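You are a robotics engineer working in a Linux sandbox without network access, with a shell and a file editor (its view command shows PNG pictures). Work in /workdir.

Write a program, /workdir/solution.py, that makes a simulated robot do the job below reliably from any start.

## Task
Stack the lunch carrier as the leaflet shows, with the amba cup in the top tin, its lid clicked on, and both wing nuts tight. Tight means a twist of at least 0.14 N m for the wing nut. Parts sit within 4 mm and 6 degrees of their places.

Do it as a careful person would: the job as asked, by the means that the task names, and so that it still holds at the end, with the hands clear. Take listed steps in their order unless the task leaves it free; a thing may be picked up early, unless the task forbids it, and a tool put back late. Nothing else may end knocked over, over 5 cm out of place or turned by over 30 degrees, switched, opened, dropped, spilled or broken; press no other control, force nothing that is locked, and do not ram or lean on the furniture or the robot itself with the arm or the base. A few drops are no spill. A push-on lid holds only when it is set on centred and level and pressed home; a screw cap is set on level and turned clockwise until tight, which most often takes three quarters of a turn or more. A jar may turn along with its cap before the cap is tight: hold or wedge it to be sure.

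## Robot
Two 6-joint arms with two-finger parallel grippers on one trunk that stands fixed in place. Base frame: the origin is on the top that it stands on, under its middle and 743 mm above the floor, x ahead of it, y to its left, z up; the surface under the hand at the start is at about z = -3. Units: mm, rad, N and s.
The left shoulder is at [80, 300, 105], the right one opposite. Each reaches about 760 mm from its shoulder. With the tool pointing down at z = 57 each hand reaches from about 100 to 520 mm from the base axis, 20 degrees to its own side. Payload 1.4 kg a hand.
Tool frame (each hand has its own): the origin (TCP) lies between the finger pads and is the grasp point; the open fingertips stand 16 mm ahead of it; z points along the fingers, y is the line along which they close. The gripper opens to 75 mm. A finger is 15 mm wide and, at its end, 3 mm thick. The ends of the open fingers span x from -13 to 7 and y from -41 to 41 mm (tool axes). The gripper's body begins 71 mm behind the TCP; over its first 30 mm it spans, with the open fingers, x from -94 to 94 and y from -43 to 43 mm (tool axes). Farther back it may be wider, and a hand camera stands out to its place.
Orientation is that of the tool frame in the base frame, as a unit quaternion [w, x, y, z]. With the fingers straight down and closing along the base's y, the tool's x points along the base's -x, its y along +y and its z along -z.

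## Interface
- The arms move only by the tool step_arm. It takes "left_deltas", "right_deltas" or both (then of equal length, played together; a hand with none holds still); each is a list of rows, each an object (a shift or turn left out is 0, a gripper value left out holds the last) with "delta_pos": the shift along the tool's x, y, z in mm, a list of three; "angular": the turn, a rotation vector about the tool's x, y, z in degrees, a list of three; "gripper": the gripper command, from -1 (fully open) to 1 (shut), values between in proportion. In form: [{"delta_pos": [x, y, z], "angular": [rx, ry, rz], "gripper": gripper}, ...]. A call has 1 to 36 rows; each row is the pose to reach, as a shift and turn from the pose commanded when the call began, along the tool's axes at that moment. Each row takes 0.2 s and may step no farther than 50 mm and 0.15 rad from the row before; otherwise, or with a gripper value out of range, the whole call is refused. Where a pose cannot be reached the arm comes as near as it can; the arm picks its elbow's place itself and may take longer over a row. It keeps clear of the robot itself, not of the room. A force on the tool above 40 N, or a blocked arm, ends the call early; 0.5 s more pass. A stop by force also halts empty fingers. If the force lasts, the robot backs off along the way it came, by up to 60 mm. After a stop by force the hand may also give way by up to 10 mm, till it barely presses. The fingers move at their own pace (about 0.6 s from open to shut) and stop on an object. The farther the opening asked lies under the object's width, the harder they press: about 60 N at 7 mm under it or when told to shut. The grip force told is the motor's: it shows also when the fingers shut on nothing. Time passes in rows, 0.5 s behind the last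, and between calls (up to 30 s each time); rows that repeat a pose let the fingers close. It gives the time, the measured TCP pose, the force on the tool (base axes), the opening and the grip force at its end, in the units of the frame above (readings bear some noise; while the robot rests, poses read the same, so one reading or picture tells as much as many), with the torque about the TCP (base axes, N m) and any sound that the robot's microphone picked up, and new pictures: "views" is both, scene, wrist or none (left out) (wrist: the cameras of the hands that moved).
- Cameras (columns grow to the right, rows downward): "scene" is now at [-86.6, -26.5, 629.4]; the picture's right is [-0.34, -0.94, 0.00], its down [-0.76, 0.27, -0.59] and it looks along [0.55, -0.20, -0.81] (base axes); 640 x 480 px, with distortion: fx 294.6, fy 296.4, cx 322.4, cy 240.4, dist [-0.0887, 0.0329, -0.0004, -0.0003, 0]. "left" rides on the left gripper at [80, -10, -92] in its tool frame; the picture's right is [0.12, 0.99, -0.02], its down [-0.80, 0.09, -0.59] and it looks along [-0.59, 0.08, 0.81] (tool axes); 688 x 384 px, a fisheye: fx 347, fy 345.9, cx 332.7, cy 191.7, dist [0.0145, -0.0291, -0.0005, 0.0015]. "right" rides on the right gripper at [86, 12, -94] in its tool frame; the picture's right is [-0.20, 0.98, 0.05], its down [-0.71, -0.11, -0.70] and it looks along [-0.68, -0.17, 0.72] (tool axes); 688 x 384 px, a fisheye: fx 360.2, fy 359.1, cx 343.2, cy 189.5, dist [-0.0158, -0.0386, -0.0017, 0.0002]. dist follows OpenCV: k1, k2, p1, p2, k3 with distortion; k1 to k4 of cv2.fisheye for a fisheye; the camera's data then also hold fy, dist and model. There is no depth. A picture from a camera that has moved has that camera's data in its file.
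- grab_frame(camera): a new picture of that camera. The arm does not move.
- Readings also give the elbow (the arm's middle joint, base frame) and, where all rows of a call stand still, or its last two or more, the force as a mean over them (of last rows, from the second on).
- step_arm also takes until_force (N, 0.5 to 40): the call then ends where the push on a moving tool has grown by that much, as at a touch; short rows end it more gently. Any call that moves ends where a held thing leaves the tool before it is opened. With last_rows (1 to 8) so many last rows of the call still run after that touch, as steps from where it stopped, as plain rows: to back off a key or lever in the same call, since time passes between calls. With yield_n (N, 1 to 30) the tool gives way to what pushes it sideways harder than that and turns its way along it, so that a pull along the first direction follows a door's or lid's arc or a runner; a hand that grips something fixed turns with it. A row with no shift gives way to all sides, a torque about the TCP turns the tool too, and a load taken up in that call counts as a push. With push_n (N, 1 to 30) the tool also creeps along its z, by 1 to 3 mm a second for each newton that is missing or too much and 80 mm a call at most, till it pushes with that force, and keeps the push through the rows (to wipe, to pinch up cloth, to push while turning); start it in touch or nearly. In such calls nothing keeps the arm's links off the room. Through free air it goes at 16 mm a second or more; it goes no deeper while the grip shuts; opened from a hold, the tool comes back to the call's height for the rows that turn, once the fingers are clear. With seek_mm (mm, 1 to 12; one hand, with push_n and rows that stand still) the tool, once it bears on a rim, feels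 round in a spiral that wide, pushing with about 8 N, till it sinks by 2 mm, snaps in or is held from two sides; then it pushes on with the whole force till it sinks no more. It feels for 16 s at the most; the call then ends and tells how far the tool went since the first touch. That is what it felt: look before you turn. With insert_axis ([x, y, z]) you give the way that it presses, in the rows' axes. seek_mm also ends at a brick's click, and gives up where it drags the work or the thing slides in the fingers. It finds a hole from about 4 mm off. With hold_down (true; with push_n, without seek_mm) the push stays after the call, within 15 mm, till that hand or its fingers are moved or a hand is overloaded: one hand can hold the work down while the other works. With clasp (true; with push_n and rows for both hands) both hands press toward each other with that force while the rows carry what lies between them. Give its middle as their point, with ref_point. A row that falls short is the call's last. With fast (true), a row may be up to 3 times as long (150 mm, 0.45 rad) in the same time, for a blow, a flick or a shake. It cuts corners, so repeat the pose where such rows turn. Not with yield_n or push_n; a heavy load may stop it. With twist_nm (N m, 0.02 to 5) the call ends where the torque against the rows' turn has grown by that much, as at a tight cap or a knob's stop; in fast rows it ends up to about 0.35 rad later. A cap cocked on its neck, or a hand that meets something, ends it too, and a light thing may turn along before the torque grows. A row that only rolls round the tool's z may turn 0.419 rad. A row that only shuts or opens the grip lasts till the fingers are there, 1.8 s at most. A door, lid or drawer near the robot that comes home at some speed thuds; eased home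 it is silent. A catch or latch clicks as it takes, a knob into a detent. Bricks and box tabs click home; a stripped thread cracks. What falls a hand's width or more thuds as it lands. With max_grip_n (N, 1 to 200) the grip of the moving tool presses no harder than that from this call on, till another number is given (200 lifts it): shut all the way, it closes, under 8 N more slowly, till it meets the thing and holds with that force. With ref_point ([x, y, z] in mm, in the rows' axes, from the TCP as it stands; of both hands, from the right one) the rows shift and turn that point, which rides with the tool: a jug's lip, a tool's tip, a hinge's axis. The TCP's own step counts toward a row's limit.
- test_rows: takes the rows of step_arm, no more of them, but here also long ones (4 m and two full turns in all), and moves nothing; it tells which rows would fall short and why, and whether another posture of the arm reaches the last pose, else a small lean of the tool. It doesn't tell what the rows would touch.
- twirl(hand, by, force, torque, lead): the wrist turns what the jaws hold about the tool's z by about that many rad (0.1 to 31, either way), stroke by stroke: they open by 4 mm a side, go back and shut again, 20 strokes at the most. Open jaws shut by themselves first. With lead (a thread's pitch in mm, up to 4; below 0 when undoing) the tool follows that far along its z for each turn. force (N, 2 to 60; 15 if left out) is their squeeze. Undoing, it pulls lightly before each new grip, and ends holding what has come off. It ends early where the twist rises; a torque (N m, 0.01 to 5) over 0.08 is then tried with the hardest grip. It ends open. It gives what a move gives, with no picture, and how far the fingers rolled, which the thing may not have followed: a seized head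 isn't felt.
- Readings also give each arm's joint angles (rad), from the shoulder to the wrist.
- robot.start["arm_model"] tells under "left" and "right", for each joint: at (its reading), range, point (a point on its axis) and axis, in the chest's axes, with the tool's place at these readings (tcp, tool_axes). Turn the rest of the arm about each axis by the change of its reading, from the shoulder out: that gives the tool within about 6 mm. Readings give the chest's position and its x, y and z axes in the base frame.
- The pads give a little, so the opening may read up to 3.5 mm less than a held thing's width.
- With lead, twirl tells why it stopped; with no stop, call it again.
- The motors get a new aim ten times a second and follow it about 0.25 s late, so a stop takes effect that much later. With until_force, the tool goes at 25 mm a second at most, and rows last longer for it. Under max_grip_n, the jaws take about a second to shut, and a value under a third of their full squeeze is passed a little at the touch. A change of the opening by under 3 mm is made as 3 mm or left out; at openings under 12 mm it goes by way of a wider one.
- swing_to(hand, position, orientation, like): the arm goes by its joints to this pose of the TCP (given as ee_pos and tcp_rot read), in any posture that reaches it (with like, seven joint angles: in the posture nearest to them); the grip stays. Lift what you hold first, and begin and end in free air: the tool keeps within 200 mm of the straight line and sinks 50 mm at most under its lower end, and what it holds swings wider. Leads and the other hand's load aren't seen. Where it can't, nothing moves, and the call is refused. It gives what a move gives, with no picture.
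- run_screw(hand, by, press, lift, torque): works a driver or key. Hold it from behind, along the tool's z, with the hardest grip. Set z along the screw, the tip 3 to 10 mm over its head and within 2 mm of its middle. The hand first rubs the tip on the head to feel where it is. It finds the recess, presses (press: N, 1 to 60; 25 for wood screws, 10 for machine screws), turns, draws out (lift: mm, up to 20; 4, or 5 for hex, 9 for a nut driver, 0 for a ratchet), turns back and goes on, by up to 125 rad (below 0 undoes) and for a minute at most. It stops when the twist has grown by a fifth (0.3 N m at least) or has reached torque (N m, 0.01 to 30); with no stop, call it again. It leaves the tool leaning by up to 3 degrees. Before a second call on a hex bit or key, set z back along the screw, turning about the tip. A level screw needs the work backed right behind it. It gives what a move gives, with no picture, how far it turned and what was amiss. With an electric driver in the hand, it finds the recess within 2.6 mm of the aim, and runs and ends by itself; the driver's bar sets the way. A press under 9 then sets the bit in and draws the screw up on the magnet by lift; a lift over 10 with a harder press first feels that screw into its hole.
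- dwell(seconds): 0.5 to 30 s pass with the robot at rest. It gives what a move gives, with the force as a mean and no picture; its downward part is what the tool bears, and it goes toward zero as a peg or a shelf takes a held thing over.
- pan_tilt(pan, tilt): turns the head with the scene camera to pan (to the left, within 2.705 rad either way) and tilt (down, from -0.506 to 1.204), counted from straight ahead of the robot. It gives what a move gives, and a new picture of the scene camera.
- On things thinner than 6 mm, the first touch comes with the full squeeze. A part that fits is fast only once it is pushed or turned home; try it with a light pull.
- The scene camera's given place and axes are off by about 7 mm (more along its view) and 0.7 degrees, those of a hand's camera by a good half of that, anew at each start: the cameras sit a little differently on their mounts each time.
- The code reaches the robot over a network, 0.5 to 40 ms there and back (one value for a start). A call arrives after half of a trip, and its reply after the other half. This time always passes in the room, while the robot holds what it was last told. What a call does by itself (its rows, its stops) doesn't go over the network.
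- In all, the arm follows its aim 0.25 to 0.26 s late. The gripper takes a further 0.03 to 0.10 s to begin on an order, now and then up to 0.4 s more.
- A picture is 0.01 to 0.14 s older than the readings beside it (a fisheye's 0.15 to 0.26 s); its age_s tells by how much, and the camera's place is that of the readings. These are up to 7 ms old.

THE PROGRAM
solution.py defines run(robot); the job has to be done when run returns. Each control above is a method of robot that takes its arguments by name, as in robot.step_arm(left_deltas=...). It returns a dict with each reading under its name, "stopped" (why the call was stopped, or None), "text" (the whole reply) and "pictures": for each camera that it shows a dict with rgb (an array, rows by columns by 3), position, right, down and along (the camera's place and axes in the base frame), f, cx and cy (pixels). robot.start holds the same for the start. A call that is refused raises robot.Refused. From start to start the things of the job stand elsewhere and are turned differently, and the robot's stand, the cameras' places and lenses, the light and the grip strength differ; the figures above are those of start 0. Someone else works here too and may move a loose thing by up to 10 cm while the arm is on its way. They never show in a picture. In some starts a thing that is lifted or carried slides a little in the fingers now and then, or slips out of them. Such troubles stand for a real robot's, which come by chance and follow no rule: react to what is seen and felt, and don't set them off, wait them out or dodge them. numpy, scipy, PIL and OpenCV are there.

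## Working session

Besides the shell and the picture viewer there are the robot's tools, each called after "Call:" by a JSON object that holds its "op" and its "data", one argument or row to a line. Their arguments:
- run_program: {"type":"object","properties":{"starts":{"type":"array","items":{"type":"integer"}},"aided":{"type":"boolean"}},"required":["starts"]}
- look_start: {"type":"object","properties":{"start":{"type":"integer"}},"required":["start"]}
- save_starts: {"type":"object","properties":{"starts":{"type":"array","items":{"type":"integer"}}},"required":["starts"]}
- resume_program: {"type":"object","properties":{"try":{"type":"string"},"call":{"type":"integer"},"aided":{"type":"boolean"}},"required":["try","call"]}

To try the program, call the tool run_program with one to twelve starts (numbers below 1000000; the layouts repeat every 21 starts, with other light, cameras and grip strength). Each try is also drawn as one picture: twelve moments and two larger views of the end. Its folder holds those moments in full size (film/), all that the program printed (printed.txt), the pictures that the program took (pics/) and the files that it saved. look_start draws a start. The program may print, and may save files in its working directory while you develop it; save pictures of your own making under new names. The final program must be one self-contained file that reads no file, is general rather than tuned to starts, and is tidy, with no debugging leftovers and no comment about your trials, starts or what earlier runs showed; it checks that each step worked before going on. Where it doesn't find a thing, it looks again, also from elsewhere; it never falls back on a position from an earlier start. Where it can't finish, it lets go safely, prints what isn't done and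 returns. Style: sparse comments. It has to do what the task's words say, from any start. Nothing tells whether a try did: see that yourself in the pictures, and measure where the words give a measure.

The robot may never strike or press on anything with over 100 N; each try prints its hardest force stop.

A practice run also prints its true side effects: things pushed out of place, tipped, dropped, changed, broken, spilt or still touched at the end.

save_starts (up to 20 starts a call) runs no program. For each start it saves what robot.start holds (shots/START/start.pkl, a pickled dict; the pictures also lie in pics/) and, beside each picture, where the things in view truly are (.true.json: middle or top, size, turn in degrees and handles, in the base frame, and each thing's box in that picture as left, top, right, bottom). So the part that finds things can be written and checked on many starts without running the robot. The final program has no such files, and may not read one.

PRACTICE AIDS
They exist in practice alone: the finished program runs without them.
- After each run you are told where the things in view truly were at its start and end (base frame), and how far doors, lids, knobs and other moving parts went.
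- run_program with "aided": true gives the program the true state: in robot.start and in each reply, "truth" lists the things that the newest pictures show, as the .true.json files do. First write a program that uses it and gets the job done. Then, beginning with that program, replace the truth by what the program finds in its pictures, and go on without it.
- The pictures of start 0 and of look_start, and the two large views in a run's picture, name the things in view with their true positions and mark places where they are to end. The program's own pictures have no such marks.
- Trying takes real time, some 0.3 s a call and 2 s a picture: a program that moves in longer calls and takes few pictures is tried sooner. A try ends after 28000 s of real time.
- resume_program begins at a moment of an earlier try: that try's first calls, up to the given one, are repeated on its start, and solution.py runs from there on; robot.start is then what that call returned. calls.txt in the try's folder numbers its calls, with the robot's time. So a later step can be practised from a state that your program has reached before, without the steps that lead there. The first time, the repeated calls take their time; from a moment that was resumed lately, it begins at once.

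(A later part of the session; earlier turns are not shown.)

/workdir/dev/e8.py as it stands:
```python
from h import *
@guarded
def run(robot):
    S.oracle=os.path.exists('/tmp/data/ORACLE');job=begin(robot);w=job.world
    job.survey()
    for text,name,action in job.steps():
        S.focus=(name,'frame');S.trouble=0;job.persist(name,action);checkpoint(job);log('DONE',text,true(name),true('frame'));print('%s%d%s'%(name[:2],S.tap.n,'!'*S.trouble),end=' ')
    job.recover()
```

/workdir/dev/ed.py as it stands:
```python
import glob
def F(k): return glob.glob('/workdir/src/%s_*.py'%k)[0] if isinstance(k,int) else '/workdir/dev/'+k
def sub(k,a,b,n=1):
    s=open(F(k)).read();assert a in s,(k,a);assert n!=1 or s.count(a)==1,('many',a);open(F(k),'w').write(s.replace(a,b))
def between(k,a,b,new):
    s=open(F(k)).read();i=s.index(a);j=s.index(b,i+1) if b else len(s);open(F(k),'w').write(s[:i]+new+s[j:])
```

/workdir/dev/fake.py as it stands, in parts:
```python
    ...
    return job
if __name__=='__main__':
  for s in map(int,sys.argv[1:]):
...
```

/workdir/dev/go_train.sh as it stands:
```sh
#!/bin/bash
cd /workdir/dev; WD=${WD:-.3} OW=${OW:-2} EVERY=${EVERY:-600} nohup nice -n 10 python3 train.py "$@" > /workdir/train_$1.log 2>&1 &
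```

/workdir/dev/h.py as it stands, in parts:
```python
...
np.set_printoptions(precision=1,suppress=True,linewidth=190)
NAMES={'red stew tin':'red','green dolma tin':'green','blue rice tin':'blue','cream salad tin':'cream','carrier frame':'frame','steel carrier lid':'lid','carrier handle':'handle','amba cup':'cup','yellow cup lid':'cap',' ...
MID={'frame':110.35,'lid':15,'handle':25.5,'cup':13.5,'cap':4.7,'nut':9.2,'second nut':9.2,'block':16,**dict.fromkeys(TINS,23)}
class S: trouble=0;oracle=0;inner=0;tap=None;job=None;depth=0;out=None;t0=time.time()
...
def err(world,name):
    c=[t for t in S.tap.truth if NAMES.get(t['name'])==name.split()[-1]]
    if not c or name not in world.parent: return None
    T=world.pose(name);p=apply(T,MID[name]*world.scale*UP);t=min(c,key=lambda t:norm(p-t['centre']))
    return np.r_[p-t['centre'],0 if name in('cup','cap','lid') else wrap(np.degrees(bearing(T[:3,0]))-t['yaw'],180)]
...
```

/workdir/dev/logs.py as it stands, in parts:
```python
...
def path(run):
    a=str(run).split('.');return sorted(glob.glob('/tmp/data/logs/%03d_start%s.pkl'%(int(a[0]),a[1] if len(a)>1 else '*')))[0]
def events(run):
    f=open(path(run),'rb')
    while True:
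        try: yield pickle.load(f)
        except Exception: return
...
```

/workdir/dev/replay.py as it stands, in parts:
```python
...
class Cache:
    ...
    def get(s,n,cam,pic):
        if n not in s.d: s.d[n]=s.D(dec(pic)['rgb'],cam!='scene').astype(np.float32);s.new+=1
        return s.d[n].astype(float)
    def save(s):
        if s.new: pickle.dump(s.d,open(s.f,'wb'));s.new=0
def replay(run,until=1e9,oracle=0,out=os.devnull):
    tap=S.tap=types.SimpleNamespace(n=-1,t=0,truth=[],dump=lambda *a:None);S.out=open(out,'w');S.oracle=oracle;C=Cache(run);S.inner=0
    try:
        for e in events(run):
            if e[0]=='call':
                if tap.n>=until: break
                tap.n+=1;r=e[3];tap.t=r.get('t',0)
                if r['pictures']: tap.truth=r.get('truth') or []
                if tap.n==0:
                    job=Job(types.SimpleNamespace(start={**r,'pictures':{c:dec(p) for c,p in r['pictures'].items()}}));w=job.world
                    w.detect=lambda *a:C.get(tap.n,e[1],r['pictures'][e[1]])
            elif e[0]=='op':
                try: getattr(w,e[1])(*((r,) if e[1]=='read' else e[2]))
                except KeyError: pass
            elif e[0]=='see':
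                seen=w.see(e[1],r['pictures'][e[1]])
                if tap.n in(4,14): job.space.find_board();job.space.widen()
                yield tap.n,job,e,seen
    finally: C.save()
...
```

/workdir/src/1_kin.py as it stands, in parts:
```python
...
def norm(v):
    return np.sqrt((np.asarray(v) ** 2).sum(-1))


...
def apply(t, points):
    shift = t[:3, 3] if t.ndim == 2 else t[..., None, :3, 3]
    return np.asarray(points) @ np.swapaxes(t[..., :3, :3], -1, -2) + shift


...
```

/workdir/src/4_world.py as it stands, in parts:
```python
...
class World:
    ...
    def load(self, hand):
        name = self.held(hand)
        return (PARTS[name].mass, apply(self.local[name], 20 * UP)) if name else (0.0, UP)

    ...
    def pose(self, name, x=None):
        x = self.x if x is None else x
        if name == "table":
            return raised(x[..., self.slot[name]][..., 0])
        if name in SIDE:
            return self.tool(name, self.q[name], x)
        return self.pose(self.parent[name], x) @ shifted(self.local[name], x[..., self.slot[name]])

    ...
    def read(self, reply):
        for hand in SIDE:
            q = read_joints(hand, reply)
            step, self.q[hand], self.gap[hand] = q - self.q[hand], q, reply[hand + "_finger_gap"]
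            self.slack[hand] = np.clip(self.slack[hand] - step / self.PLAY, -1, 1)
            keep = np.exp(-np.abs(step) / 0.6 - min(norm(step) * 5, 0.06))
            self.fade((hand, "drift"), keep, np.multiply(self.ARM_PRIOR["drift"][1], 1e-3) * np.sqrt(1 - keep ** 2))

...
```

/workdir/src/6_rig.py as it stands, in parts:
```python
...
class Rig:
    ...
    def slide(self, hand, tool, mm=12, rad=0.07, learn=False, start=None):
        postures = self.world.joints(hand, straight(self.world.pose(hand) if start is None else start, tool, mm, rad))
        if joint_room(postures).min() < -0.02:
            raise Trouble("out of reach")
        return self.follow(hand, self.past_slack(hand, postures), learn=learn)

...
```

```bash
cd /workdir/dev; cat > evalnet.py <<'EOF'
from replay import *
def ev(runs):
  A={}
  for run in runs:
    C=Cache(run);tag=os.path.basename(path(run))[:-4].replace('_start','.')
    for f in glob.glob('/tmp/data/real/%s_*.lab'%tag):
        n=int(f.split('_')[-1][:-4]);K,_=pickle.load(open(f,'rb'));im=np.load(f[:-3]+'npy',mmap_mode='r');sc=im.shape[1]==640
        if n not in C.d: C.d[n]=C.D(np.array(im),not sc).astype(np.float32);C.new+=1
        F=C.d[n]
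        for c in range(20):
            a=A.setdefault((sc,c),dict(n=0,hit=0,fp=0,e=[],im=0));a['im']+=1;k=K[K[:,0]==c];d=F[(F[:,0]==c)&(F[:,3]>.35)];D=norm(k[:,None,1:3]-d[:,1:3]);near=D<np.maximum(.5*k[:,4:5],5)
            pos=(k[:,3]>.35)&(k[:,1:3]>0).all(1)&(k[:,1:3]<im.shape[1::-1]).all(1);a['n']+=pos.sum();a['hit']+=near[pos].any(1).sum();a['fp']+=((~near.any(0))&(d[:,3]>.45)).sum()
            a['e']+=[D[i].min() for i in np.nonzero(pos&near.any(1))[0]]
    C.save()
  for sc in(0,1): print('scene' if sc else 'hand',' | '.join('%s %d%% fp%.0f e%.1f'%(CLASSES[c],100*a['hit']/max(a['n'],1),100*a['fp']/a['im'],np.median(a['e'] or [0])) for (s,c),a in A.items() if s==sc))
if __name__=='__main__': ev(sys.argv[1:])
EOF
cat > rel.py <<'EOF'
"""rel.py RUNS: unaided replay; error of the held part against its base at the end of each align, and of the part against the hand at each grip"""
from replay import *
import re
for run in sys.argv[1:]:
    T=open(glob.glob('/workdir/runs/%s/trace.txt'%os.path.basename(path(run))[:-4])[0],errors='ignore').read().split('\n');marks={};cur=None
    for l in T:
        m=re.match(r' *(\d+) +\S+ \.*(align|pick|stroke) (second nut|\w+) (\w+)',l)
        if m: cur=m.groups()[1:]
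        m=re.match(r' *(\d+) +\S+ \.*(slide.*mm=3|jaws \w+ 0)',l)
        if m and cur: marks[int(m[1])]=cur;cur=None
    o=[];st=[]
    for n,job,e,seen in replay(run,out='/tmp/data/fake/replay_%s.txt'%run):
        w=job.world
        if n in marks:
            kind,name,hand=marks[n]
            if name not in w.parent: o.append('%d %s unknown'%(n,name));continue
            if kind=='align':
                a,b=h.err(w,name),h.err(w,SEATS[name].base)
                if a is not None and b is not None: d=a-b;o.append('%s@%d %.1f/%.0f/%.0f'%(name[:3].upper(),n,norm(d[:2]),d[2],d[3]))
            elif name in e[2]['poses']:
                P=e[2]['poses'];d=(inv(w.pose(name))@w.pose(hand))[:3,3];t=(inv(P[name])@P[hand])[:3,3];c=h.MID[name]*UP
                d=(apply(w.pose(name),c)-w.pose(hand)[:3,3])-(apply(P[name],c)-P[hand][:3,3])
                (st if kind=='stroke' else o).append(norm(d) if kind=='stroke' else '%s@%d %.0f'%(name[:3],n,norm(d)))
    print(run,' | '.join(o),'strokes',np.percentile(st or [0],(50,90,100)))
EOF
python3 evalnet.py 29.24 29.26 29.23 29.28 29.40 29.38; time python3 rel.py 29.24 29.26 29.40
```

```text
hand red 52% fp0 e4.7 | green 0% fp0 e7.0 | blue 65% fp0 e3.5 | cream 67% fp0 e5.5 | ear 71% fp1 e1.7 | tip 48% fp2 e1.4 | foot 71% fp0 e1.6 | frame 6% fp0 e7.2 | knob 64% fp0 e4.2 | eye 52% fp0 e1.7 | gripend 77% fp1 e2.1 | grip 73% fp0 e7.8 | cup 76% fp0 e1.7 | cap 85% fp0 e2.1 | well 70% fp0 e3.9 | nut 92% fp2 e1.3 | wing 87% fp9 e1.0 | hub 84% fp3 e1.6 | finger 75% fp1 e0.1 | block 25% fp0 e3.5
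scene red 94% fp0 e1.1 | green 92% fp0 e1.0 | blue 92% fp0 e0.8 | cream 100% fp0 e1.0 | ear 94% fp28 e0.9 | tip 86% fp3 e1.0 | foot 96% fp2 e1.2 | frame 89% fp0 e1.1 | knob 93% fp1 e1.1 | eye 75% fp3 e0.8 | gripend 91% fp4 e1.1 | grip 85% fp1 e1.4 | cup 95% fp0 e0.4 | cap 98% fp2 e0.5 | well 90% fp2 e1.0 | nut 93% fp2 e0.8 | wing 77% fp12 e0.9 | hub 89% fp5 e1.5 | finger 0% fp1 e0.0 | block 72% fp1 e1.7
29.24 fra@31 1 | red@58 1 | RED@79 1.8/-1/1 | RED@97 1.2/-1/2 | gre@142 1 | GRE@165 1.2/1/1 | blu@205 1 | BLU@228 2.4/-2/-3 | cre@266 1 | CRE@286 2.9/-1/-1 | cup@316 1 | CUP@351 0.9/-0/1 | cap@481 1 | CAP@505 0.3/-1/0 | lid@546 1 | LID@560 1.8/0/1 | han@581 2 | HAN@595 0.9/-1/0 | nut@624 209 | NUT@638 73.6/203/-7 | NUT@656 76.8/201/-8 | NUT@668 76.0/204/-4 | NUT@680 77.6/204/-4 | NUT@692 79.3/202/-1 | NUT@701 74.4/204/-2 | sec@1122 2 | sec@1150 1 | SEC@1191 5.9/6/-2 | sec@1224 1 | SEC@1238 1.8/-1/1 strokes [108.2 217.8 218.9]
29.26 fra@29 2 | red@53 1 | RED@86 1.7/1/-0 | gre@131 0 | GRE@160 1.1/1/1 | blu@202 1 | BLU@219 1.8/0/-2 | cre@253 1 | CRE@282 0.9/0/-2 | cup@312 1 | CUP@329 0.7/0/1 | cap@359 1 | CAP@376 1.1/-1/0 | lid@415 0 | lid@450 0 | LID@470 1.5/0/0 | han@493 0 | HAN@513 1.8/-2/-1 | nut@538 0 | NUT@555 4.0/2/1 | sec@967 11 | SEC@1020 263.6/103/11 strokes [ 81.   82.6 153.5]
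29.40 fra@29 2 | red@52 2 | RED@72 3.9/-1/-3 | gre@117 2 | GRE@140 1.6/0/1 | blu@182 3 | BLU@221 1.1/0/2 | cre@257 1 | CRE@274 0.5/1/-1 | CUP@326 1.6/0/-0 | nut@348 400 | cap@376 1 | CAP@393 2.0/-2/0 | lid@432 0 | LID@467 1.2/2/-1 | han@492 1 | HAN@510 0.7/-0/-1 | nut@536 375 | NUT@557 153.4/345/-9 | NUT@572 149.5/346/-12 | sec@970 399 | SEC@984 219.9/-191/-78 strokes [291.2 355.3 372.6]
real	2m46.290s
user	2m42.549s
sys	0m2.736s
```

```bash
cd /workdir/dev; cat /tmp/label2.log | tail -1; ./go_train.sh d c 14400 1.5e-3 0.75 2; python3 - <<'EOF'
from ed import *
sub('replay.py',"                if tap.n in(4,14)","""                P=e[2]['poses'];d=lambda a,b:min(norm((w.pose(a)-P[b])[:3,3]),60) if a in w.parent and b in P else 60
                if d(*NUTS)+d(*NUTS[::-1])<sum(d(n,n) for n in NUTS)-20:
                    a,b=NUTS;i=np.arange(len(w.x));i[w.slot[a]],i[w.slot[b]]=i[w.slot[b]].copy(),i[w.slot[a]].copy();w.x=w.x[i];w.cov=w.cov[i][:,i]
                    for D in('parent','local'): setattr(w,D,{{a:b,b:a}.get(k,k):v for k,v in getattr(w,D).items()})
                if tap.n in(4,14)""")
EOF
python3 - <<'EOF'
from replay import *
for run in '29.24 29.26 29.23 29.28 29.40 29.38 29.39 29.31 27.6 27.8 27.9 27.12 27.14 27.15 27.16 25.11 25.13 24.1 24.4'.split():
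    B=None
    for n,job,e,seen in replay(run,14):
        B=([t for t in S.tap.truth if t['name']=='lunch carrier leaflet']+[B])[0]
    w=job.world;T=pose(B['centre'],rot(2,np.radians(B['yaw'])));p=apply(inv(T),w.board_points);p[:,1]=np.abs(p[:,1])-B['size'][1]/2;p=p[np.abs(p[:,1])<25];a=B['size'][0]/2
    print(run,len(p),'ends',(np.percentile(p[:,0],(.5,99.5))*(-1,1)-a).round(),'y%.0f'%np.median(p[:,1]),'w',int(2*a),'miss',[n for n in PARTS if n not in w.parent],'off',[(n,int(norm((w.pose(n)-P)[:2,3]))) for n,P in e[2]['poses'].items() if n in w.parent and norm((w.pose(n)-P)[:2,3])>14])
EOF
```

```text
26.3 62 kept 38 bad 12Traceback (most recent call last):
  File "<stdin>", line 6, in <module>
TypeError: 'NoneType' object is not subscriptable
```

```bash
cd /workdir/dev; cat > surv.py <<'EOF'
from replay import *
for run in sys.argv[1:]:
    B=next((t for e in events(run) if e[0]=='call' for t in e[3].get('truth') or [] if t['name']=='lunch carrier leaflet'),None)
    for n,job,e,seen in replay(run,14): pass
    w=job.world;o=''
    if B:
        T=pose(B['centre'],rot(2,np.radians(B['yaw'])));p=apply(inv(T),w.board_points);p[:,1]=np.abs(p[:,1])-B['size'][1]/2;p=p[np.abs(p[:,1])<25];a=B['size'][0]/2
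        o='%d ends%s y%.0f w%d'%(len(p),(np.percentile(p[:,0],(.5,99.5))*(-1,1)-a).astype(int),np.median(p[:,1]),2*a)
    print(run,o,*['no '+n for n in PARTS if n not in w.parent],*['%s:%d'%(n,norm((w.pose(n)-P)[:2,3])) for n,P in e[2]['poses'].items() if n in w.parent and norm((w.pose(n)-P)[:2,3])>14],end=' | ')
EOF
python3 surv.py 29.24 29.26 29.23 29.28 29.40 29.38 29.39 29.31 27.6 27.8 27.9 27.12 27.14 27.15 27.16 26.3
```

```text
29.24 293 ends[-2 -3] y5 w453 no nut block:23 | 29.26 285 ends[3 5] y-6 w418 block:21 | 29.23 261 ends[-7  5] y8 w429 | 29.28 256 ends[-1  9] y-8 w435 block:17 | 29.40 284 ends[2 1] y-2 w417 nut:19 | 29.38 198 ends[10 -2] y-5 w390 | 29.39 285 ends[-16   8] y2 w421 no block nut:20 second nut:188 | 29.31 261 ends[-69 -40] y6 w455 no green | 27.6 209 ends[-14   6] y3 w409 | 27.8 322 ends[ 2 -1] y-1 w444 no handle block:15 | 27.9 306 ends[ 5 -2] y5 w433 nut:131 | 27.12 254 ends[-2 -4] y1 w390 | 27.14 274 ends[1 0] y-3 w431 | 27.15 221 ends[-5 -5] y11 w423 no blue nut:333 | 27.16 270 ends[2 2] y2 w388 | 26.3 304 ends[  0 -15] y0 w453 nut:27 second nut:14 | 
```

```bash
cd /workdir; tail -3 train_d.log; pgrep -af 'train.py|janitor' | head; ls /tmp/data; wc -l src/*; cat solution.py; du -sh /workdir /tmp/data
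```

```text
8215 /bin/bash ./janitor.sh
LIMIT
ORACLE
ckpt
det
fake
logs
mem.log
probe.pkl
real
src_ctx5
syn
   12 src/0_head.py
  177 src/1_kin.py
  120 src/2_vision.py
   68 src/3_parts.py
  323 src/4_world.py
  219 src/5_plan.py
  176 src/6_rig.py
   52 src/7_grips.py
  285 src/8_handling.py
  400 src/9_job.py
 1832 total
import sys
sys.path.insert(0,'/workdir/dev')
from e8 import run
305M	/workdir
16G	/tmp/data
```

```bash
cd /workdir; cat src/0_head.py src/1_kin.py; cat src/3_parts.py
```

```text
"""Stacks the lunch carrier with two soft arms, guided by the head and hand cameras."""
import base64
import lzma
from collections import namedtuple
from contextlib import contextmanager, suppress
from functools import partial

import numpy as np
from scipy.ndimage import maximum_filter
from scipy.spatial import cKDTree
from scipy.spatial.transform import Rotation

# Geometry and kinematics

SIDE = {"left": 1.0, "right": -1.0}
OTHER = {"left": "right", "right": "left"}
DOWN = np.diag([-1.0, 1.0, -1.0])
UP = np.array([0.0, 0.0, 1.0])
SHOULDER_Z, SHOULDER_OUT, UPPER_ARM, WRIST_DROP = 105.1, 20.0, 264.0, 74.0
FOREARM = np.array([245.0, 0.0, 60.0])
WRIST_IN_TOOL = np.array([-44.0, 0.0, -166.3])
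JOINT_LOW = np.array([-2.58, -1.536, -1.536, -3.107, -1.536, -2.059])
JOINT_HIGH = np.array([2.58, 2.059, 1.483, -0.035, 1.536, 2.059])
LINK_MASSES = ((1.4, (0, 0, 130)), (1.0, (120, 0, 55)), (0.47, (20, 0, -55)), (0.4, (0, 0, -35)), (0.7, (-35, 0, -90)))


def norm(v):
    return np.sqrt((np.asarray(v) ** 2).sum(-1))


def wrap(angle, period=2 * np.pi):
    return (angle + period / 2) % period - period / 2


def bearing(v):
    return np.arctan2(v[..., 1], v[..., 0])


def rot(axis, angle):
    angle = np.asarray(angle, float)
    i, j = (axis + 1) % 3, (axis + 2) % 3
    m = np.zeros(angle.shape + (3, 3))
    m[..., axis, axis] = 1
    m[..., i, i] = m[..., j, j] = np.cos(angle)
    m[..., j, i] = np.sin(angle)
    m[..., i, j] = -m[..., j, i]
    return m


def turn(vector):
    return Rotation.from_rotvec(vector.reshape(-1, 3)).as_matrix().reshape(*vector.shape, 3)


def turn_vector(r):
    return Rotation.from_matrix(r).as_rotvec()


def pose(p=(0, 0, 0), r=np.eye(3)):
    p, r = np.asarray(p, float), np.asarray(r, float)
    t = np.zeros(np.broadcast_shapes(p.shape[:-1], r.shape[:-2]) + (4, 4))
    t[..., :3, :3], t[..., :3, 3], t[..., 3, 3] = r, p, 1
    return t


def raised(height):
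    return pose(np.multiply.outer(height, UP))


def spun(angle):
    return pose(r=rot(2, angle))


def inv(t):
    r = np.swapaxes(t[..., :3, :3], -1, -2)
    return pose(-(r @ t[..., :3, 3:])[..., 0], r)


def apply(t, points):
    shift = t[:3, 3] if t.ndim == 2 else t[..., None, :3, 3]
    return np.asarray(points) @ np.swapaxes(t[..., :3, :3], -1, -2) + shift


def shifted(t, step):
    """The pose moved, and turned about its own origin, along the outer axes."""
    return pose(t[..., :3, 3] + step[..., :3], turn(step[..., 3:]) @ t[..., :3, :3])


def step_between(a, b):
    spin = turn_vector(b[..., :3, :3] @ np.swapaxes(a[..., :3, :3], -1, -2))
    return np.concatenate([b[..., :3, 3] - a[..., :3, 3], spin], -1)


def straight(a, b, mm, rad):
    step = step_between(a, b)
    count = int(max(norm(step[:3]) / mm, norm(step[3:]) / rad)) + 1
    return shifted(a, np.outer(np.arange(1, count + 1) / count, step))


def aim(heading, lean, roll=0.0):
    """Tool axes with the fingers leaning from straight down toward the heading."""
    return rot(2, heading) @ rot(1, -np.asarray(lean)) @ DOWN @ rot(2, roll)


def arm_base(hand):
    return np.array([60.0, 300.0 * SIDE[hand], SHOULDER_Z])


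def nearer_hand(point):
    return "left" if point[1] > 0 else "right"


def links(hand, q):
    """Poses of the upper arm, forearm, wrist, hand and tool."""
    r = rot(2, q[..., 0])
    p = arm_base(hand) + SHOULDER_OUT * r[..., 0]
    out = []
    for axis, k, reach in ((1, 1, UP * UPPER_ARM), (1, 2, FOREARM), (1, 3, -UP * WRIST_DROP), (0, 4, UP * 0)):
        r = r @ rot(axis, q[..., k])
        out.append(pose(p, r))
        p = p + r @ reach
    r = r @ rot(2, q[..., 5]) @ DOWN
    return out + [pose(p - r @ WRIST_IN_TOOL, r)]


def fk(hand, q):
    return links(hand, q)[-1]


def ik(hand, tool):
    """Joint angles for tool poses; NaN where they are out of reach."""
    r = tool[..., :3, :3]
    w = tool[..., :3, 3] + r @ WRIST_IN_TOOL - arm_base(hand)
    yaw = bearing(w)
    m = rot(2, -yaw) @ r @ DOWN
    pitch = wrap(np.arctan2(m[..., 0, 2], m[..., 2, 2]) + 0.8) - 0.8
    x = norm(w[..., :2]) - SHOULDER_OUT + WRIST_DROP * np.sin(pitch)
    z = w[..., 2] + WRIST_DROP * np.cos(pitch)
    fore = norm(FOREARM)
    with np.errstate(invalid="ignore"):
        bend = np.arccos((x ** 2 + z ** 2 - UPPER_ARM ** 2 - fore ** 2) / (2 * UPPER_ARM * fore))
    shoulder = np.arctan2(x, z) - np.arctan2(fore * np.sin(bend), UPPER_ARM + fore * np.cos(bend))
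    elbow = bend - np.arctan2(FOREARM[0], FOREARM[2])
    return np.stack([yaw, shoulder, elbow, pitch - shoulder - elbow,
                     -np.arcsin(np.clip(m[..., 1, 2], -1, 1)), bearing(m[..., 1, 1::-1])], -1)


def joint_room(q):
    """Distance to the nearest joint stop or singular posture, in rad."""
    room = np.minimum(q - JOINT_LOW, JOINT_HIGH - q).min(-1)
    fore = q[..., 1] + q[..., 2]
    out = (SHOULDER_OUT + UPPER_ARM * np.sin(q[..., 1]) + FOREARM[0] * np.cos(fore) + FOREARM[2] * np.sin(fore)
           - WRIST_DROP * np.sin(fore + q[..., 3]))
    limits = [room, (q[..., 2] + 1.1) / 2, (out - 90) / 200, 1.4 - np.abs(q[..., 4])]
    return np.nan_to_num(np.min(limits, 0), nan=-1.0)


def joint_lines(hand, frames):
    """Directions of the six joint axes and a point on each."""
    pitch, wrist = frames[0][..., :3, 1], frames[3]
    axes = [np.broadcast_to(UP, pitch.shape), pitch, pitch, pitch, wrist[..., :3, 0], wrist[..., :3, 2]]
    points = [np.broadcast_to(arm_base(hand), pitch.shape)] + [frames[i][..., :3, 3] for i in (0, 1, 2, 3, 3)]
    return np.stack(axes, -2), np.stack(points, -2)


def jacobian(hand, q, point):
    axes, points = joint_lines(hand, links(hand, q))
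    return np.hstack([np.cross(axes, point - points), axes]).T


def gravity(hand, q, load):
    """Joint torques from the arm's own weight, and from a load (mass, place in the tool), in N m."""
    frames = links(hand, q)
    axes, points = joint_lines(hand, frames)

    def torque(link, mass, place):
        centre = frames[link][..., :3, :3] @ np.asarray(place, float) + frames[link][..., :3, 3]
        about = (np.cross(centre[..., None, :] - points, -9.81e-3 * mass * UP) * axes).sum(-1)
        return about * (np.arange(6) <= link + 1)

    return sum(torque(i, *link) for i, link in enumerate(LINK_MASSES)), torque(4, *load)


def read_joints(hand, reply):
    a, s = reply[hand + "_joint angles"], SIDE[hand]
    q = np.array([-s * a[0], a[1], a[3] - np.pi / 2, a[4] - np.pi / 2, s * (a[5] - np.pi / 2), s * a[6]])
    tip = fk(hand, q)[:3, 3]
    jac = jacobian(hand, q, tip)[:3]
    return q + jac.T @ np.linalg.solve(jac @ jac.T + 1e4 * np.eye(3), reply[hand + "_ee_pos"] - tip)

# The parts, in mm at scale 1, with the origin in the middle of the underside

NUTS = ("nut", "second nut")
ROD_X, ROD_TOP, PLATE_TOP = 67.0, 220.7, 6.0
TIN_RADIUS, TIN_HEIGHT, TIN_PITCH, EAR_Z, EAR_HALF = 54.7, 45.6, 42.0, 32.7, 3.2
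GRIP_Z, WING_Z = 43.0, 15.0


def ring(radius, z, count=72):
    return rot(2, np.linspace(0, 2 * np.pi, count))[..., 0] * radius + UP * z


def pair(label, x, y, z):
    return [(label, (x, y, z)), (label, (-x, -y, z))]


def solid(radius, low, high, x=0.0, y=0.0, half=(0.0, 0.0), hollow=False):
    """An upright prism over a rectangle with rounded corners, or only its wall."""
    return x, y, (low + high) / 2, *half, (high - low) / 2, radius, hollow


class Part:
    def __init__(self, marks, lines, solids, mass=0.0, rest=np.eye(4)):
        self.marks, self.lines, self.solids, self.mass, self.rest = marks, lines, np.array(solids, float), mass, rest
        shell = []
        for x, y, z, a, b, c, radius, _ in self.solids:
            outline = ring(1.0, 0, 13 if max(a, b, radius) > 15 else 5)[1:]
            outline = outline * radius + np.sign(outline.round(3)) * (a, b, 0) + (x, y, z)
            shell += [outline + UP * dz for dz in np.linspace(-c, c, int(c / 15) + 2)]
        self.shell = np.concatenate(shell)

    def distance(self, points):
        s = self.solids
        off = np.abs(points[..., None, :] - s[:, :3]) - s[:, 3:6]
        across = np.hypot(np.maximum(off[..., 0], 0), np.maximum(off[..., 1], 0)) - s[:, 6]
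        across = np.where(s[:, 7] > 0, np.abs(across) - 1.5, across)
        outside = np.hypot(np.maximum(across, 0), np.maximum(off[..., 2], 0))
        return (outside + np.minimum(np.maximum(across, off[..., 2]), 0)).min(-1)


def tin(colour, food_top, extra=()):
    ears = [solid(11.5, EAR_Z - EAR_HALF, EAR_Z + EAR_HALF, x) for x in (ROD_X, -ROD_X)]
    return Part([(colour, (0, 0, TIN_HEIGHT)), *pair("ear", ROD_X, 0, EAR_Z), *extra],
                [("rim", ring(TIN_RADIUS, TIN_HEIGHT))],
                [solid(TIN_RADIUS, 0, 46, hollow=True), solid(TIN_RADIUS, 0, food_top), *ears], 0.4)


NUT = Part([("nut", (0, 0, 8)), ("hub", (0, 0, 0)), *pair("wing", 12, 0, WING_Z)], [],
           [solid(6.5, 0, 10), solid(1.7, 5, 18.4, half=(14, 0))], rest=pose((0, 8, 6.5), rot(0, np.pi / 2)))
PARTS = {
    "frame": Part([("frame", (0, 0, PLATE_TOP)), *pair("tip", ROD_X, 0, ROD_TOP), *pair("foot", ROD_X, 0, PLATE_TOP)],
                  [("plate", ring(59.7, PLATE_TOP - 0.3)),
                   *[("rod", np.linspace((x, 0, 9), (x, 0, ROD_TOP - 2), 50)) for x in (ROD_X, -ROD_X)]],
                  [solid(60, 0, PLATE_TOP), solid(11, 0, PLATE_TOP, half=(ROD_X, 0)),
                   solid(2.8, 0, ROD_TOP, ROD_X), solid(2.8, 0, ROD_TOP, -ROD_X)], 0.4),
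    "red": tin("red", 29), "green": tin("green", 29), "blue": tin("blue", 29),
    "cream": tin("cream", 14, [("well", (0, 0, 14))]),
    "cup": Part([("cup", (0, 0, 27))], [("cuprim", ring(20.2, 27, 48))], [solid(21, 0, 27)], 0.04),
    "cap": Part([("cap", (0, 0, 9.4))], [("capedge", ring(24.3, 9.2, 48))], [solid(24.5, 0, 9.4)]),
    "lid": Part([("knob", (0, 0, 30))], [("plate", ring(56, 4.6))],
                [solid(56, 0, 7), solid(36, 0, 13), solid(13, 0, 30)], 0.12),
    "handle": Part([("grip", (0, 0, GRIP_Z)), *pair("eye", ROD_X, 0, 3.2), *pair("gripend", 0, 32, GRIP_Z)], [],
                   [solid(11, 0, 6, half=(ROD_X, 0)), solid(7, 0, 6, half=(0, 41)), solid(3, 0, 46, y=42),
                    solid(3, 0, 46, y=-42), solid(8, 35, 51, half=(0, 26))], 0.1),
    NUTS[0]: NUT, NUTS[1]: NUT,
    "block": Part(pair("block", 44, 0, 16), [], [solid(4, 0, 22, half=(52, 18)), solid(4, 0, 45, half=(52, 9))]),
}
```

```bash
cd /workdir; cat src/4_world.py
```

```text
# What is where: one Kalman filter over the arms' errors, the cameras' mounts and the parts

def spread(mm, rad):
    return np.r_[np.broadcast_to(mm, 3), np.broadcast_to(rad, 3)]


def on_table(mm, rad):
    return spread((mm, mm, 0.2), (0.003, 0.003, rad))


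class World:
    ARM_PRIOR = {
        "offset": ((0, 8, 4, 0, 0, 0), (7, 14, 13, 45, 40, 40)),
        "flex": ((0, 0.6, 0.3, 6, 17, 10), (0.1, 0.8, 1.5, 5, 7, 10)),
        "play": ((2.3, 0.8, 0.6, 1.3, 1.5, 1.7), (1, 0.8, 0.8, 1, 1, 1.2)),
        "drift": (0, (2, 2, 2, 4, 4, 4)),
    }
    PLAY = 0.004

    def __init__(self, start):
        self.detect = Detector()
        self.lens = {name: Lens(picture) for name, picture in start["pictures"].items()}
        self.q = {hand: read_joints(hand, start) for hand in SIDE}
        self.gap = {hand: start[hand + "_finger_gap"] for hand in SIDE}
        self.slack = {hand: np.zeros(6) for hand in SIDE}
        self.mount = {hand: inv(fk(hand, self.q[hand])) @ camera_pose(start["pictures"][hand]) for hand in SIDE}
        self.head = camera_pose(start["pictures"]["scene"])
        self.parent, self.local, self.board_points = {}, {}, np.zeros((0, 3))
        blocks = {"scale": (0.97, [0.035]), "table": (-4, [5]),
                  "head": (0, spread(6, 0.012)), "shake": (0, spread(1, 0.003))}
        for hand in SIDE:
            blocks[hand, "mount"] = 0, spread((3, 3, 6), 0.007)
            blocks[hand, "base"] = 0, spread(20, (0.012, 0.025, 0.002))
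            for name, (mean, sigma) in self.ARM_PRIOR.items():
                blocks[hand, name] = np.multiply(mean, 1e-3), np.multiply(sigma, 1e-3)
        blocks.update({name: (0, np.ones(6)) for name in PARTS})
        ends = np.cumsum([len(sigma) for _, sigma in blocks.values()])
        self.slot = {name: slice(end - len(block[1]), end) for (name, block), end in zip(blocks.items(), ends)}
        self.x = np.concatenate([np.broadcast_to(mean, len(sigma)) for mean, sigma in blocks.values()])
        self.cov = np.diag(np.concatenate([sigma for _, sigma in blocks.values()]) ** 2)
        for hand in SIDE:
            self.trust_reading(hand)

    def trust_reading(self, hand):
        """Low in front of its shoulder a hand is within millimetres of its reading, whatever the joints' errors."""
        spots = np.array([(300, 300, 30), (500, 300, 30), (400, 100, 30), (400, 500, 30)]) * (1, SIDE[hand], 1)
        tries = np.vstack([self.x, self.x + 1e-5 * np.eye(len(self.x))])
        miss = (self.tool(hand, ik(hand, pose(spots, DOWN)), tries[:, None])[..., :3, 3] - spots).reshape(len(tries), -1)
        jac = (miss[1:] - miss[0]).T / 1e-5
        gain = self.cov @ jac.T @ np.linalg.inv(jac @ self.cov @ jac.T + np.diag(np.square([2.5] * 6 + [15, 30, 3] * 2)))
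        self.x, self.cov = self.x - gain @ miss[0], self.cov - gain @ jac @ self.cov

    @property
    def scale(self):
        return self.x[self.slot["scale"]][0]

    @property
    def table(self):
        return self.x[self.slot["table"]][0]

    def held(self, hand):
        return next((name for name, parent in self.parent.items() if parent == hand), None)

    def load(self, hand):
        name = self.held(hand)
        return (PARTS[name].mass, apply(self.local[name], 20 * UP)) if name else (0.0, UP)

    def joint_error(self, hand, q, x=None):
        x = self.x if x is None else x
        offset, flex, play, drift = (x[..., self.slot[hand, name]] for name in self.ARM_PRIOR)
        return offset + flex * sum(gravity(hand, q, self.load(hand))) + play * self.slack[hand] + drift

    def stand(self, hand, x=None):
        """How the whole arm lies off its supposed place."""
        x = self.x if x is None else x
        return shifted(pose(arm_base(hand)), x[..., self.slot[hand, "base"]]) @ pose(-arm_base(hand))

    def tool(self, hand, q, x=None):
        return self.stand(hand, x) @ fk(hand, q + self.joint_error(hand, q, x))

    def joints(self, hand, tool):
        """The readings at which the tool truly stands at these poses."""
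        q = ik(hand, inv(self.stand(hand)) @ tool)
        return q - self.joint_error(hand, q)

    def jacobian(self, hand, point):
        q = self.q[hand]
        return jacobian(hand, q + self.joint_error(hand, q), apply(inv(self.stand(hand)), point))

    def pose(self, name, x=None):
        x = self.x if x is None else x
        if name == "table":
            return raised(x[..., self.slot[name]][..., 0])
        if name in SIDE:
            return self.tool(name, self.q[name], x)
        return self.pose(self.parent[name], x) @ shifted(self.local[name], x[..., self.slot[name]])

    def relative(self, name, to):
        return inv(self.pose(to)) @ self.pose(name)

    def camera(self, name, x=None):
        x = self.x if x is None else x
        if name == "scene":
            return self.head @ shifted(pose(), x[..., self.slot["head"]] + x[..., self.slot["shake"]])
        return self.pose(name, x) @ self.mount[name] @ shifted(pose(), x[..., self.slot[name, "mount"]])

    def fade(self, block, keep, sigma):
        slot = self.slot[block]
        self.x[slot] *= keep
        self.cov[slot] *= np.reshape(keep, (-1, 1))
        self.cov[:, slot] *= keep
        self.cov[slot, slot] += np.diag(np.square(sigma))

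    def put(self, name, parent, local, sigma):
        self.parent[name], self.local[name] = parent, local
        self.fade(name, 0.0, sigma)

    def attach(self, name, parent, sigma):
        self.put(name, parent, self.relative(name, parent), sigma)

    def thread(self, name):
        """Take the nut to sit square on its rod, at about the height and turn believed."""
        nut = self.relative(name, "frame")
        place = pose((np.sign(nut[0, 3]) * ROD_X * self.scale, 0, nut[2, 3]), rot(2, bearing(nut[:3, 0])))
        self.put(name, "frame", place, spread((0.2, 0.2, 1), (0.01, 0.01, 0.3)))

    def on_cap(self, point):
        return self.parent.get("cap") == "table" and norm(point[:2] - self.pose("cap")[:2, 3]) < 29

    def lay(self, name, place, yaw, mm, rad):
        """Take the part to rest on the table, or a nut on the cap."""
        height = 9 * self.scale if name in NUTS and self.on_cap(place) else 0
        local = pose((*place[:2], height), rot(2, yaw)) @ PARTS[name].rest
        sigma = on_table(mm, rad) + (spread((0, 0, 3), (0.1, 0.1, 0)) if name in NUTS + ("block",) else 0)
        self.put(name, "table", local, sigma)
        if not height and any(self.gap_between(name, other) < 2 for other in self.parent
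                              if other != name and self.parent[other] == "table"):
            self.doubt(name, spread((0, 0, 12), (0.25, 0.25, 0)))

    def gap_between(self, name, other):
        return PARTS[other].distance(apply(self.relative(name, other), PARTS[name].shell * self.scale) / self.scale).min()

    def settle(self, name, mm, rad):
        flat = self.pose(name) @ inv(PARTS[name].rest)
        self.lay(name, flat[:3, 3], bearing(flat[:3, 0]), mm, rad)

    @contextmanager
    def supposing(self):
        saved = self.x.copy(), self.cov.copy(), dict(self.parent), dict(self.local)
        yield
        self.x, self.cov, self.parent, self.local = saved

    def doubt(self, name, sigma):
        self.fade(name, 1.0, sigma)

    def forget(self, name):
        self.parent.pop(name, None)

    def read(self, reply):
        for hand in SIDE:
            q = read_joints(hand, reply)
            step, self.q[hand], self.gap[hand] = q - self.q[hand], q, reply[hand + "_finger_gap"]
            self.slack[hand] = np.clip(self.slack[hand] - step / self.PLAY, -1, 1)
            keep = np.exp(-np.abs(step) / 0.6 - min(norm(step) * 5, 0.06))
            self.fade((hand, "drift"), keep, np.multiply(self.ARM_PRIOR["drift"][1], 1e-3) * np.sqrt(1 - keep ** 2))

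    def model(self):
        """Owner, class, place and outline number of everything that a picture may show."""
        rows = []
        for hand in SIDE:
            rows += [(hand, "finger", (1, s * (self.gap[hand] / 2 + 1.3), 15.5), -1) for s in (1, -1)]
        for name in self.parent:
            rows += [(name, label, point, -1) for label, point in PARTS[name].marks]
            for label, line in PARTS[name].lines:
                rows += [(name, label, point, len(rows)) for point in line]
        owner, label, place, outline = zip(*rows)
        return np.array(owner), np.array([CLASSES.index(c) for c in label]), np.array(place), np.array(outline)

    def project(self, camera, owner, place, x):
        """Pixels, their derivatives by the state, pixels per mm, and which lie ahead of the camera."""
        tries = np.vstack([x, x + 1e-5 * np.eye(len(x))])
        view, points = inv(self.camera(camera, tries)), np.zeros((len(tries), len(place), 3))
        for name in set(owner.tolist()):
            size = 1.0 if name in SIDE else tries[:, self.slot["scale"], None]
            points[:, owner == name] = apply(view @ self.pose(name, tries), place[owner == name] * size)
        lens, at = self.lens[camera], points[0]
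        pixel = lens.pixel(at)
        slope = np.stack([lens.pixel(at + d) - pixel for d in 1e-3 * np.eye(3)], -1) / 1e-3
        jac = slope @ (points[1:] - at).transpose(1, 2, 0) / 1e-5
        return pixel, jac, lens.focal[0] / norm(at), lens.shows(at, -60)

    def drop_ray(self, camera, pixel, height):
        eye = self.camera(camera)
        ray = self.lens[camera].ray(pixel) @ eye[:3, :3].T
        return eye[:3, 3] + ray * (self.table + height * self.scale - eye[2, 3]) / np.minimum(ray[..., 2:], -1e-3)

    def match_points(self, camera, found):
        """Pair key points with detections, the surest first; also the state that they suggest."""
        owner, label, place, outline = self.model()
        marks = np.nonzero(outline < 0)[0]
        pixel, jac, zoom, ahead = self.project(camera, owner[marks], place[marks], self.x)
        i, j = np.nonzero((label[marks, None] == found[:, 0]) & ahead[:, None])
        shift, cov, pairs = np.zeros(len(self.x)), self.cov, []
        while len(i):
            miss = found[j, 1:3] - pixel[i] - jac[i] @ shift
            noise = 2 * point_noise(found[j], zoom[i])[:, None, None] ** 2 * np.eye(2)
            scatter = ((jac.reshape(-1, len(shift)) @ cov).reshape(jac.shape) @ jac.swapaxes(1, 2))[i] + noise
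            far = (miss * np.linalg.solve(scatter, miss[..., None])[..., 0]).sum(-1)
            like = found[j, 3] ** 2 * (1 + far / 8) ** -5 / np.sqrt(np.linalg.det(scatter))
            share = like / (np.bincount(i, like)[i] + np.bincount(j, like)[j] - like + 2e-5)
            best = np.argmax(np.where(far < 20, share, 0))
            if far[best] >= 20 or share[best] < 0.55:
                break
            gain = cov @ jac[i[best]].T @ np.linalg.inv(scatter[best])
            shift, cov = shift + gain @ miss[best], cov - gain @ jac[i[best]] @ cov
            pairs.append((marks[i[best]], j[best]))
            rest = (i != i[best]) & (j != j[best])
            i, j = i[rest], j[rest]
        return np.array(pairs, int).reshape(-1, 2), self.x + shift, cov

    def reconsider(self, camera, found):
        """Allow that an arm, a held part or the frame has jumped, if that explains the picture clearly better."""
        def explained():
            return found[self.match_points(camera, found)[0][:, 1], 3].sum()

        suspects = [(name, spread(8, 0.25)) for name, parent in self.parent.items() if parent in SIDE]
        suspects += [((camera, "drift"), np.full(6, 0.02))] * (camera in SIDE)
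        suspects += [("frame", on_table(40, 0.3))] * ("frame" in self.parent.values())
        best = explained() + 1.5, None
        for suspect in suspects:
            if best[0] < found[found[:, 0] < len(POINT_CLASSES), 3].sum():
                with self.supposing():
                    self.doubt(*suspect)
                    best = max(best, (explained(), suspect), key=lambda pair: pair[0])
        if best[1]:
            self.doubt(*best[1])

    def discover(self, camera, found):
        """Put loose parts where the picture shows them, if that explains it clearly better."""
        pairs = self.match_points(camera, found)[0]
        taken = np.full(len(found), "", object)
        taken[pairs[:, 1]] = self.model()[0][pairs[:, 0]]
        lens, eye = self.lens[camera], self.camera(camera)
        yaws = np.arange(0, 2 * np.pi, 0.07)
        for name in sorted(PARTS, key=self.parent.__contains__):
            if self.parent.get(name, "table") != "table" or name in self.parent.values():
                continue
            labels = np.array([CLASSES.index(c) for c, _ in PARTS[name].marks])
            shape = apply(PARTS[name].rest, [p for _, p in PARTS[name].marks]) * self.scale
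            score = found[:, 3] * ((taken == "") | (taken == name))
            best = score[taken == name].sum() + 0.45, None
            for row in np.nonzero((found[:, 0] == labels[0]) & (score > 0.45))[0]:
                spot = self.drop_ray(camera, found[row, 1:3], shape[0, 2] / self.scale)
                far = norm(spot - eye[:3, 3])
                strayed = name in self.parent and norm(spot - self.pose(name)[:3, 3]) > 150
                if strayed or not on_the_bench(spot) or eye[2, 3] - spot[2] < 0.3 * far:
                    continue
                points = spot + apply(spun(yaws), shape - shape[0])
                miss = norm(lens.pixel(apply(inv(eye), points))[:, :, None] - found[:, 1:3])
                slop = 1.5 + (2 + 0.06 * norm(shape - shape[0])[:, None]) * lens.focal[0] / far
                fit = (np.exp(-(miss / slop) ** 2 / 2) * score * (labels[:, None] == found[:, 0])).max(-1).sum(-1)
                if fit.max() > best[0]:
                    yaw = yaws[fit.argmax()]
                    best = fit.max(), (row, spot - rot(2, yaw) @ shape[0], yaw, fit.max() - score[row] > 0.25)
            if best[1]:
                row, place, yaw, turned = best[1]
                self.lay(name, place, yaw, 15, 0.2 if turned else 0.9)
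                taken[row] = name

    def see(self, camera, picture):
        """Fit the state to a picture. Gives how much of each part was recognised."""
        found = self.detect(picture["rgb"], camera in SIDE)
        if camera == "scene":
            self.head = camera_pose(picture)
            self.fade("shake", 0.0, spread(1, 0.003))
        self.reconsider(camera, found)
        self.discover(camera, found)
        pairs, x, cov = self.match_points(camera, found)
        owner, label, place, outline = self.model()
        i, j = pairs.T
        edge = found[(found[:, 0] >= len(POINT_CLASSES)) & (found[:, 0] != CLASSES.index("board"))]
        edge = edge[::len(edge) // 500 + 1]
        for _ in range(5):
            pixel, jac, zoom, ahead = self.project(camera, owner, place, x)
            sigma = point_noise(found[j], zoom[i])
            miss = found[j, 1:3] - pixel[i]
            trust = 1 / (1 + (norm(miss) / sigma) ** 2 / 6)
            k, e, normal = match_outlines(edge, pixel, label, outline, ahead)
            gap = ((edge[e, 1:3] - pixel[k]) * normal).sum(-1)
            across = (normal[:, None] @ jac[k])[:, 0]
            blur = point_noise(edge[e], zoom[k]) ** 2
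            close = np.exp(-gap ** 2 / (12 * blur + 12 * ((across @ cov) * across).sum(-1)))
            count = np.bincount(outline[k], close, len(owner))[outline[k]]
            rows = np.vstack([jac[i].reshape(-1, len(x)), across])
            weight = np.r_[np.repeat(trust / sigma ** 2, 2), close / blur * count / (30 + count ** 2 / 12)]
            cov = np.linalg.solve(np.eye(len(x)) + self.cov @ (rows.T * weight) @ rows, self.cov)
            x = self.x + cov @ (rows.T * weight) @ (np.r_[miss.ravel(), gap] + rows @ (x - self.x))
        self.x, self.cov = x, (cov + cov.T) / 2
        if camera == "scene":
            foot = self.drop_ray(camera, found[found[:, 0] == CLASSES.index("board"), 1:3], 0)
            self.board_points = np.vstack([self.board_points, foot[on_the_bench(foot)]])
        return {name: (trust * found[j, 3])[owner[i] == name].sum() + min(close[owner[k] == name].sum() / 25, 2)
                for name in PARTS}


def on_the_bench(point):
    return (np.abs(point[..., 0] - 350) < 480) & (np.abs(point[..., 1]) < 860)


def point_noise(found, zoom):
    return np.sqrt(0.1 + found[:, 4] ** 2 + (0.3 * zoom) ** 2)


def match_outlines(edge, pixel, label, outline, ahead):
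    """The nearest outline piece of its class for each edge point: piece, point and the piece's normal."""
    pieces = np.nonzero((outline[:-1] >= 0) & (outline[:-1] == outline[1:]) & ahead[:-1] & ahead[1:])[0]
    middle = (pixel[pieces] + pixel[pieces + 1]) / 2
    far, nearest = cKDTree(np.c_[label[pieces] * 1e3, middle]).query(edge[:, :3] * (1e3, 1, 1))
    points = np.nonzero(far < 40)[0]
    pieces = pieces[nearest[points]]
    along = pixel[pieces + 1] - pixel[pieces]
    return pieces, points, along[:, ::-1] * (1, -1) / (norm(along)[:, None] + 1e-9)
```

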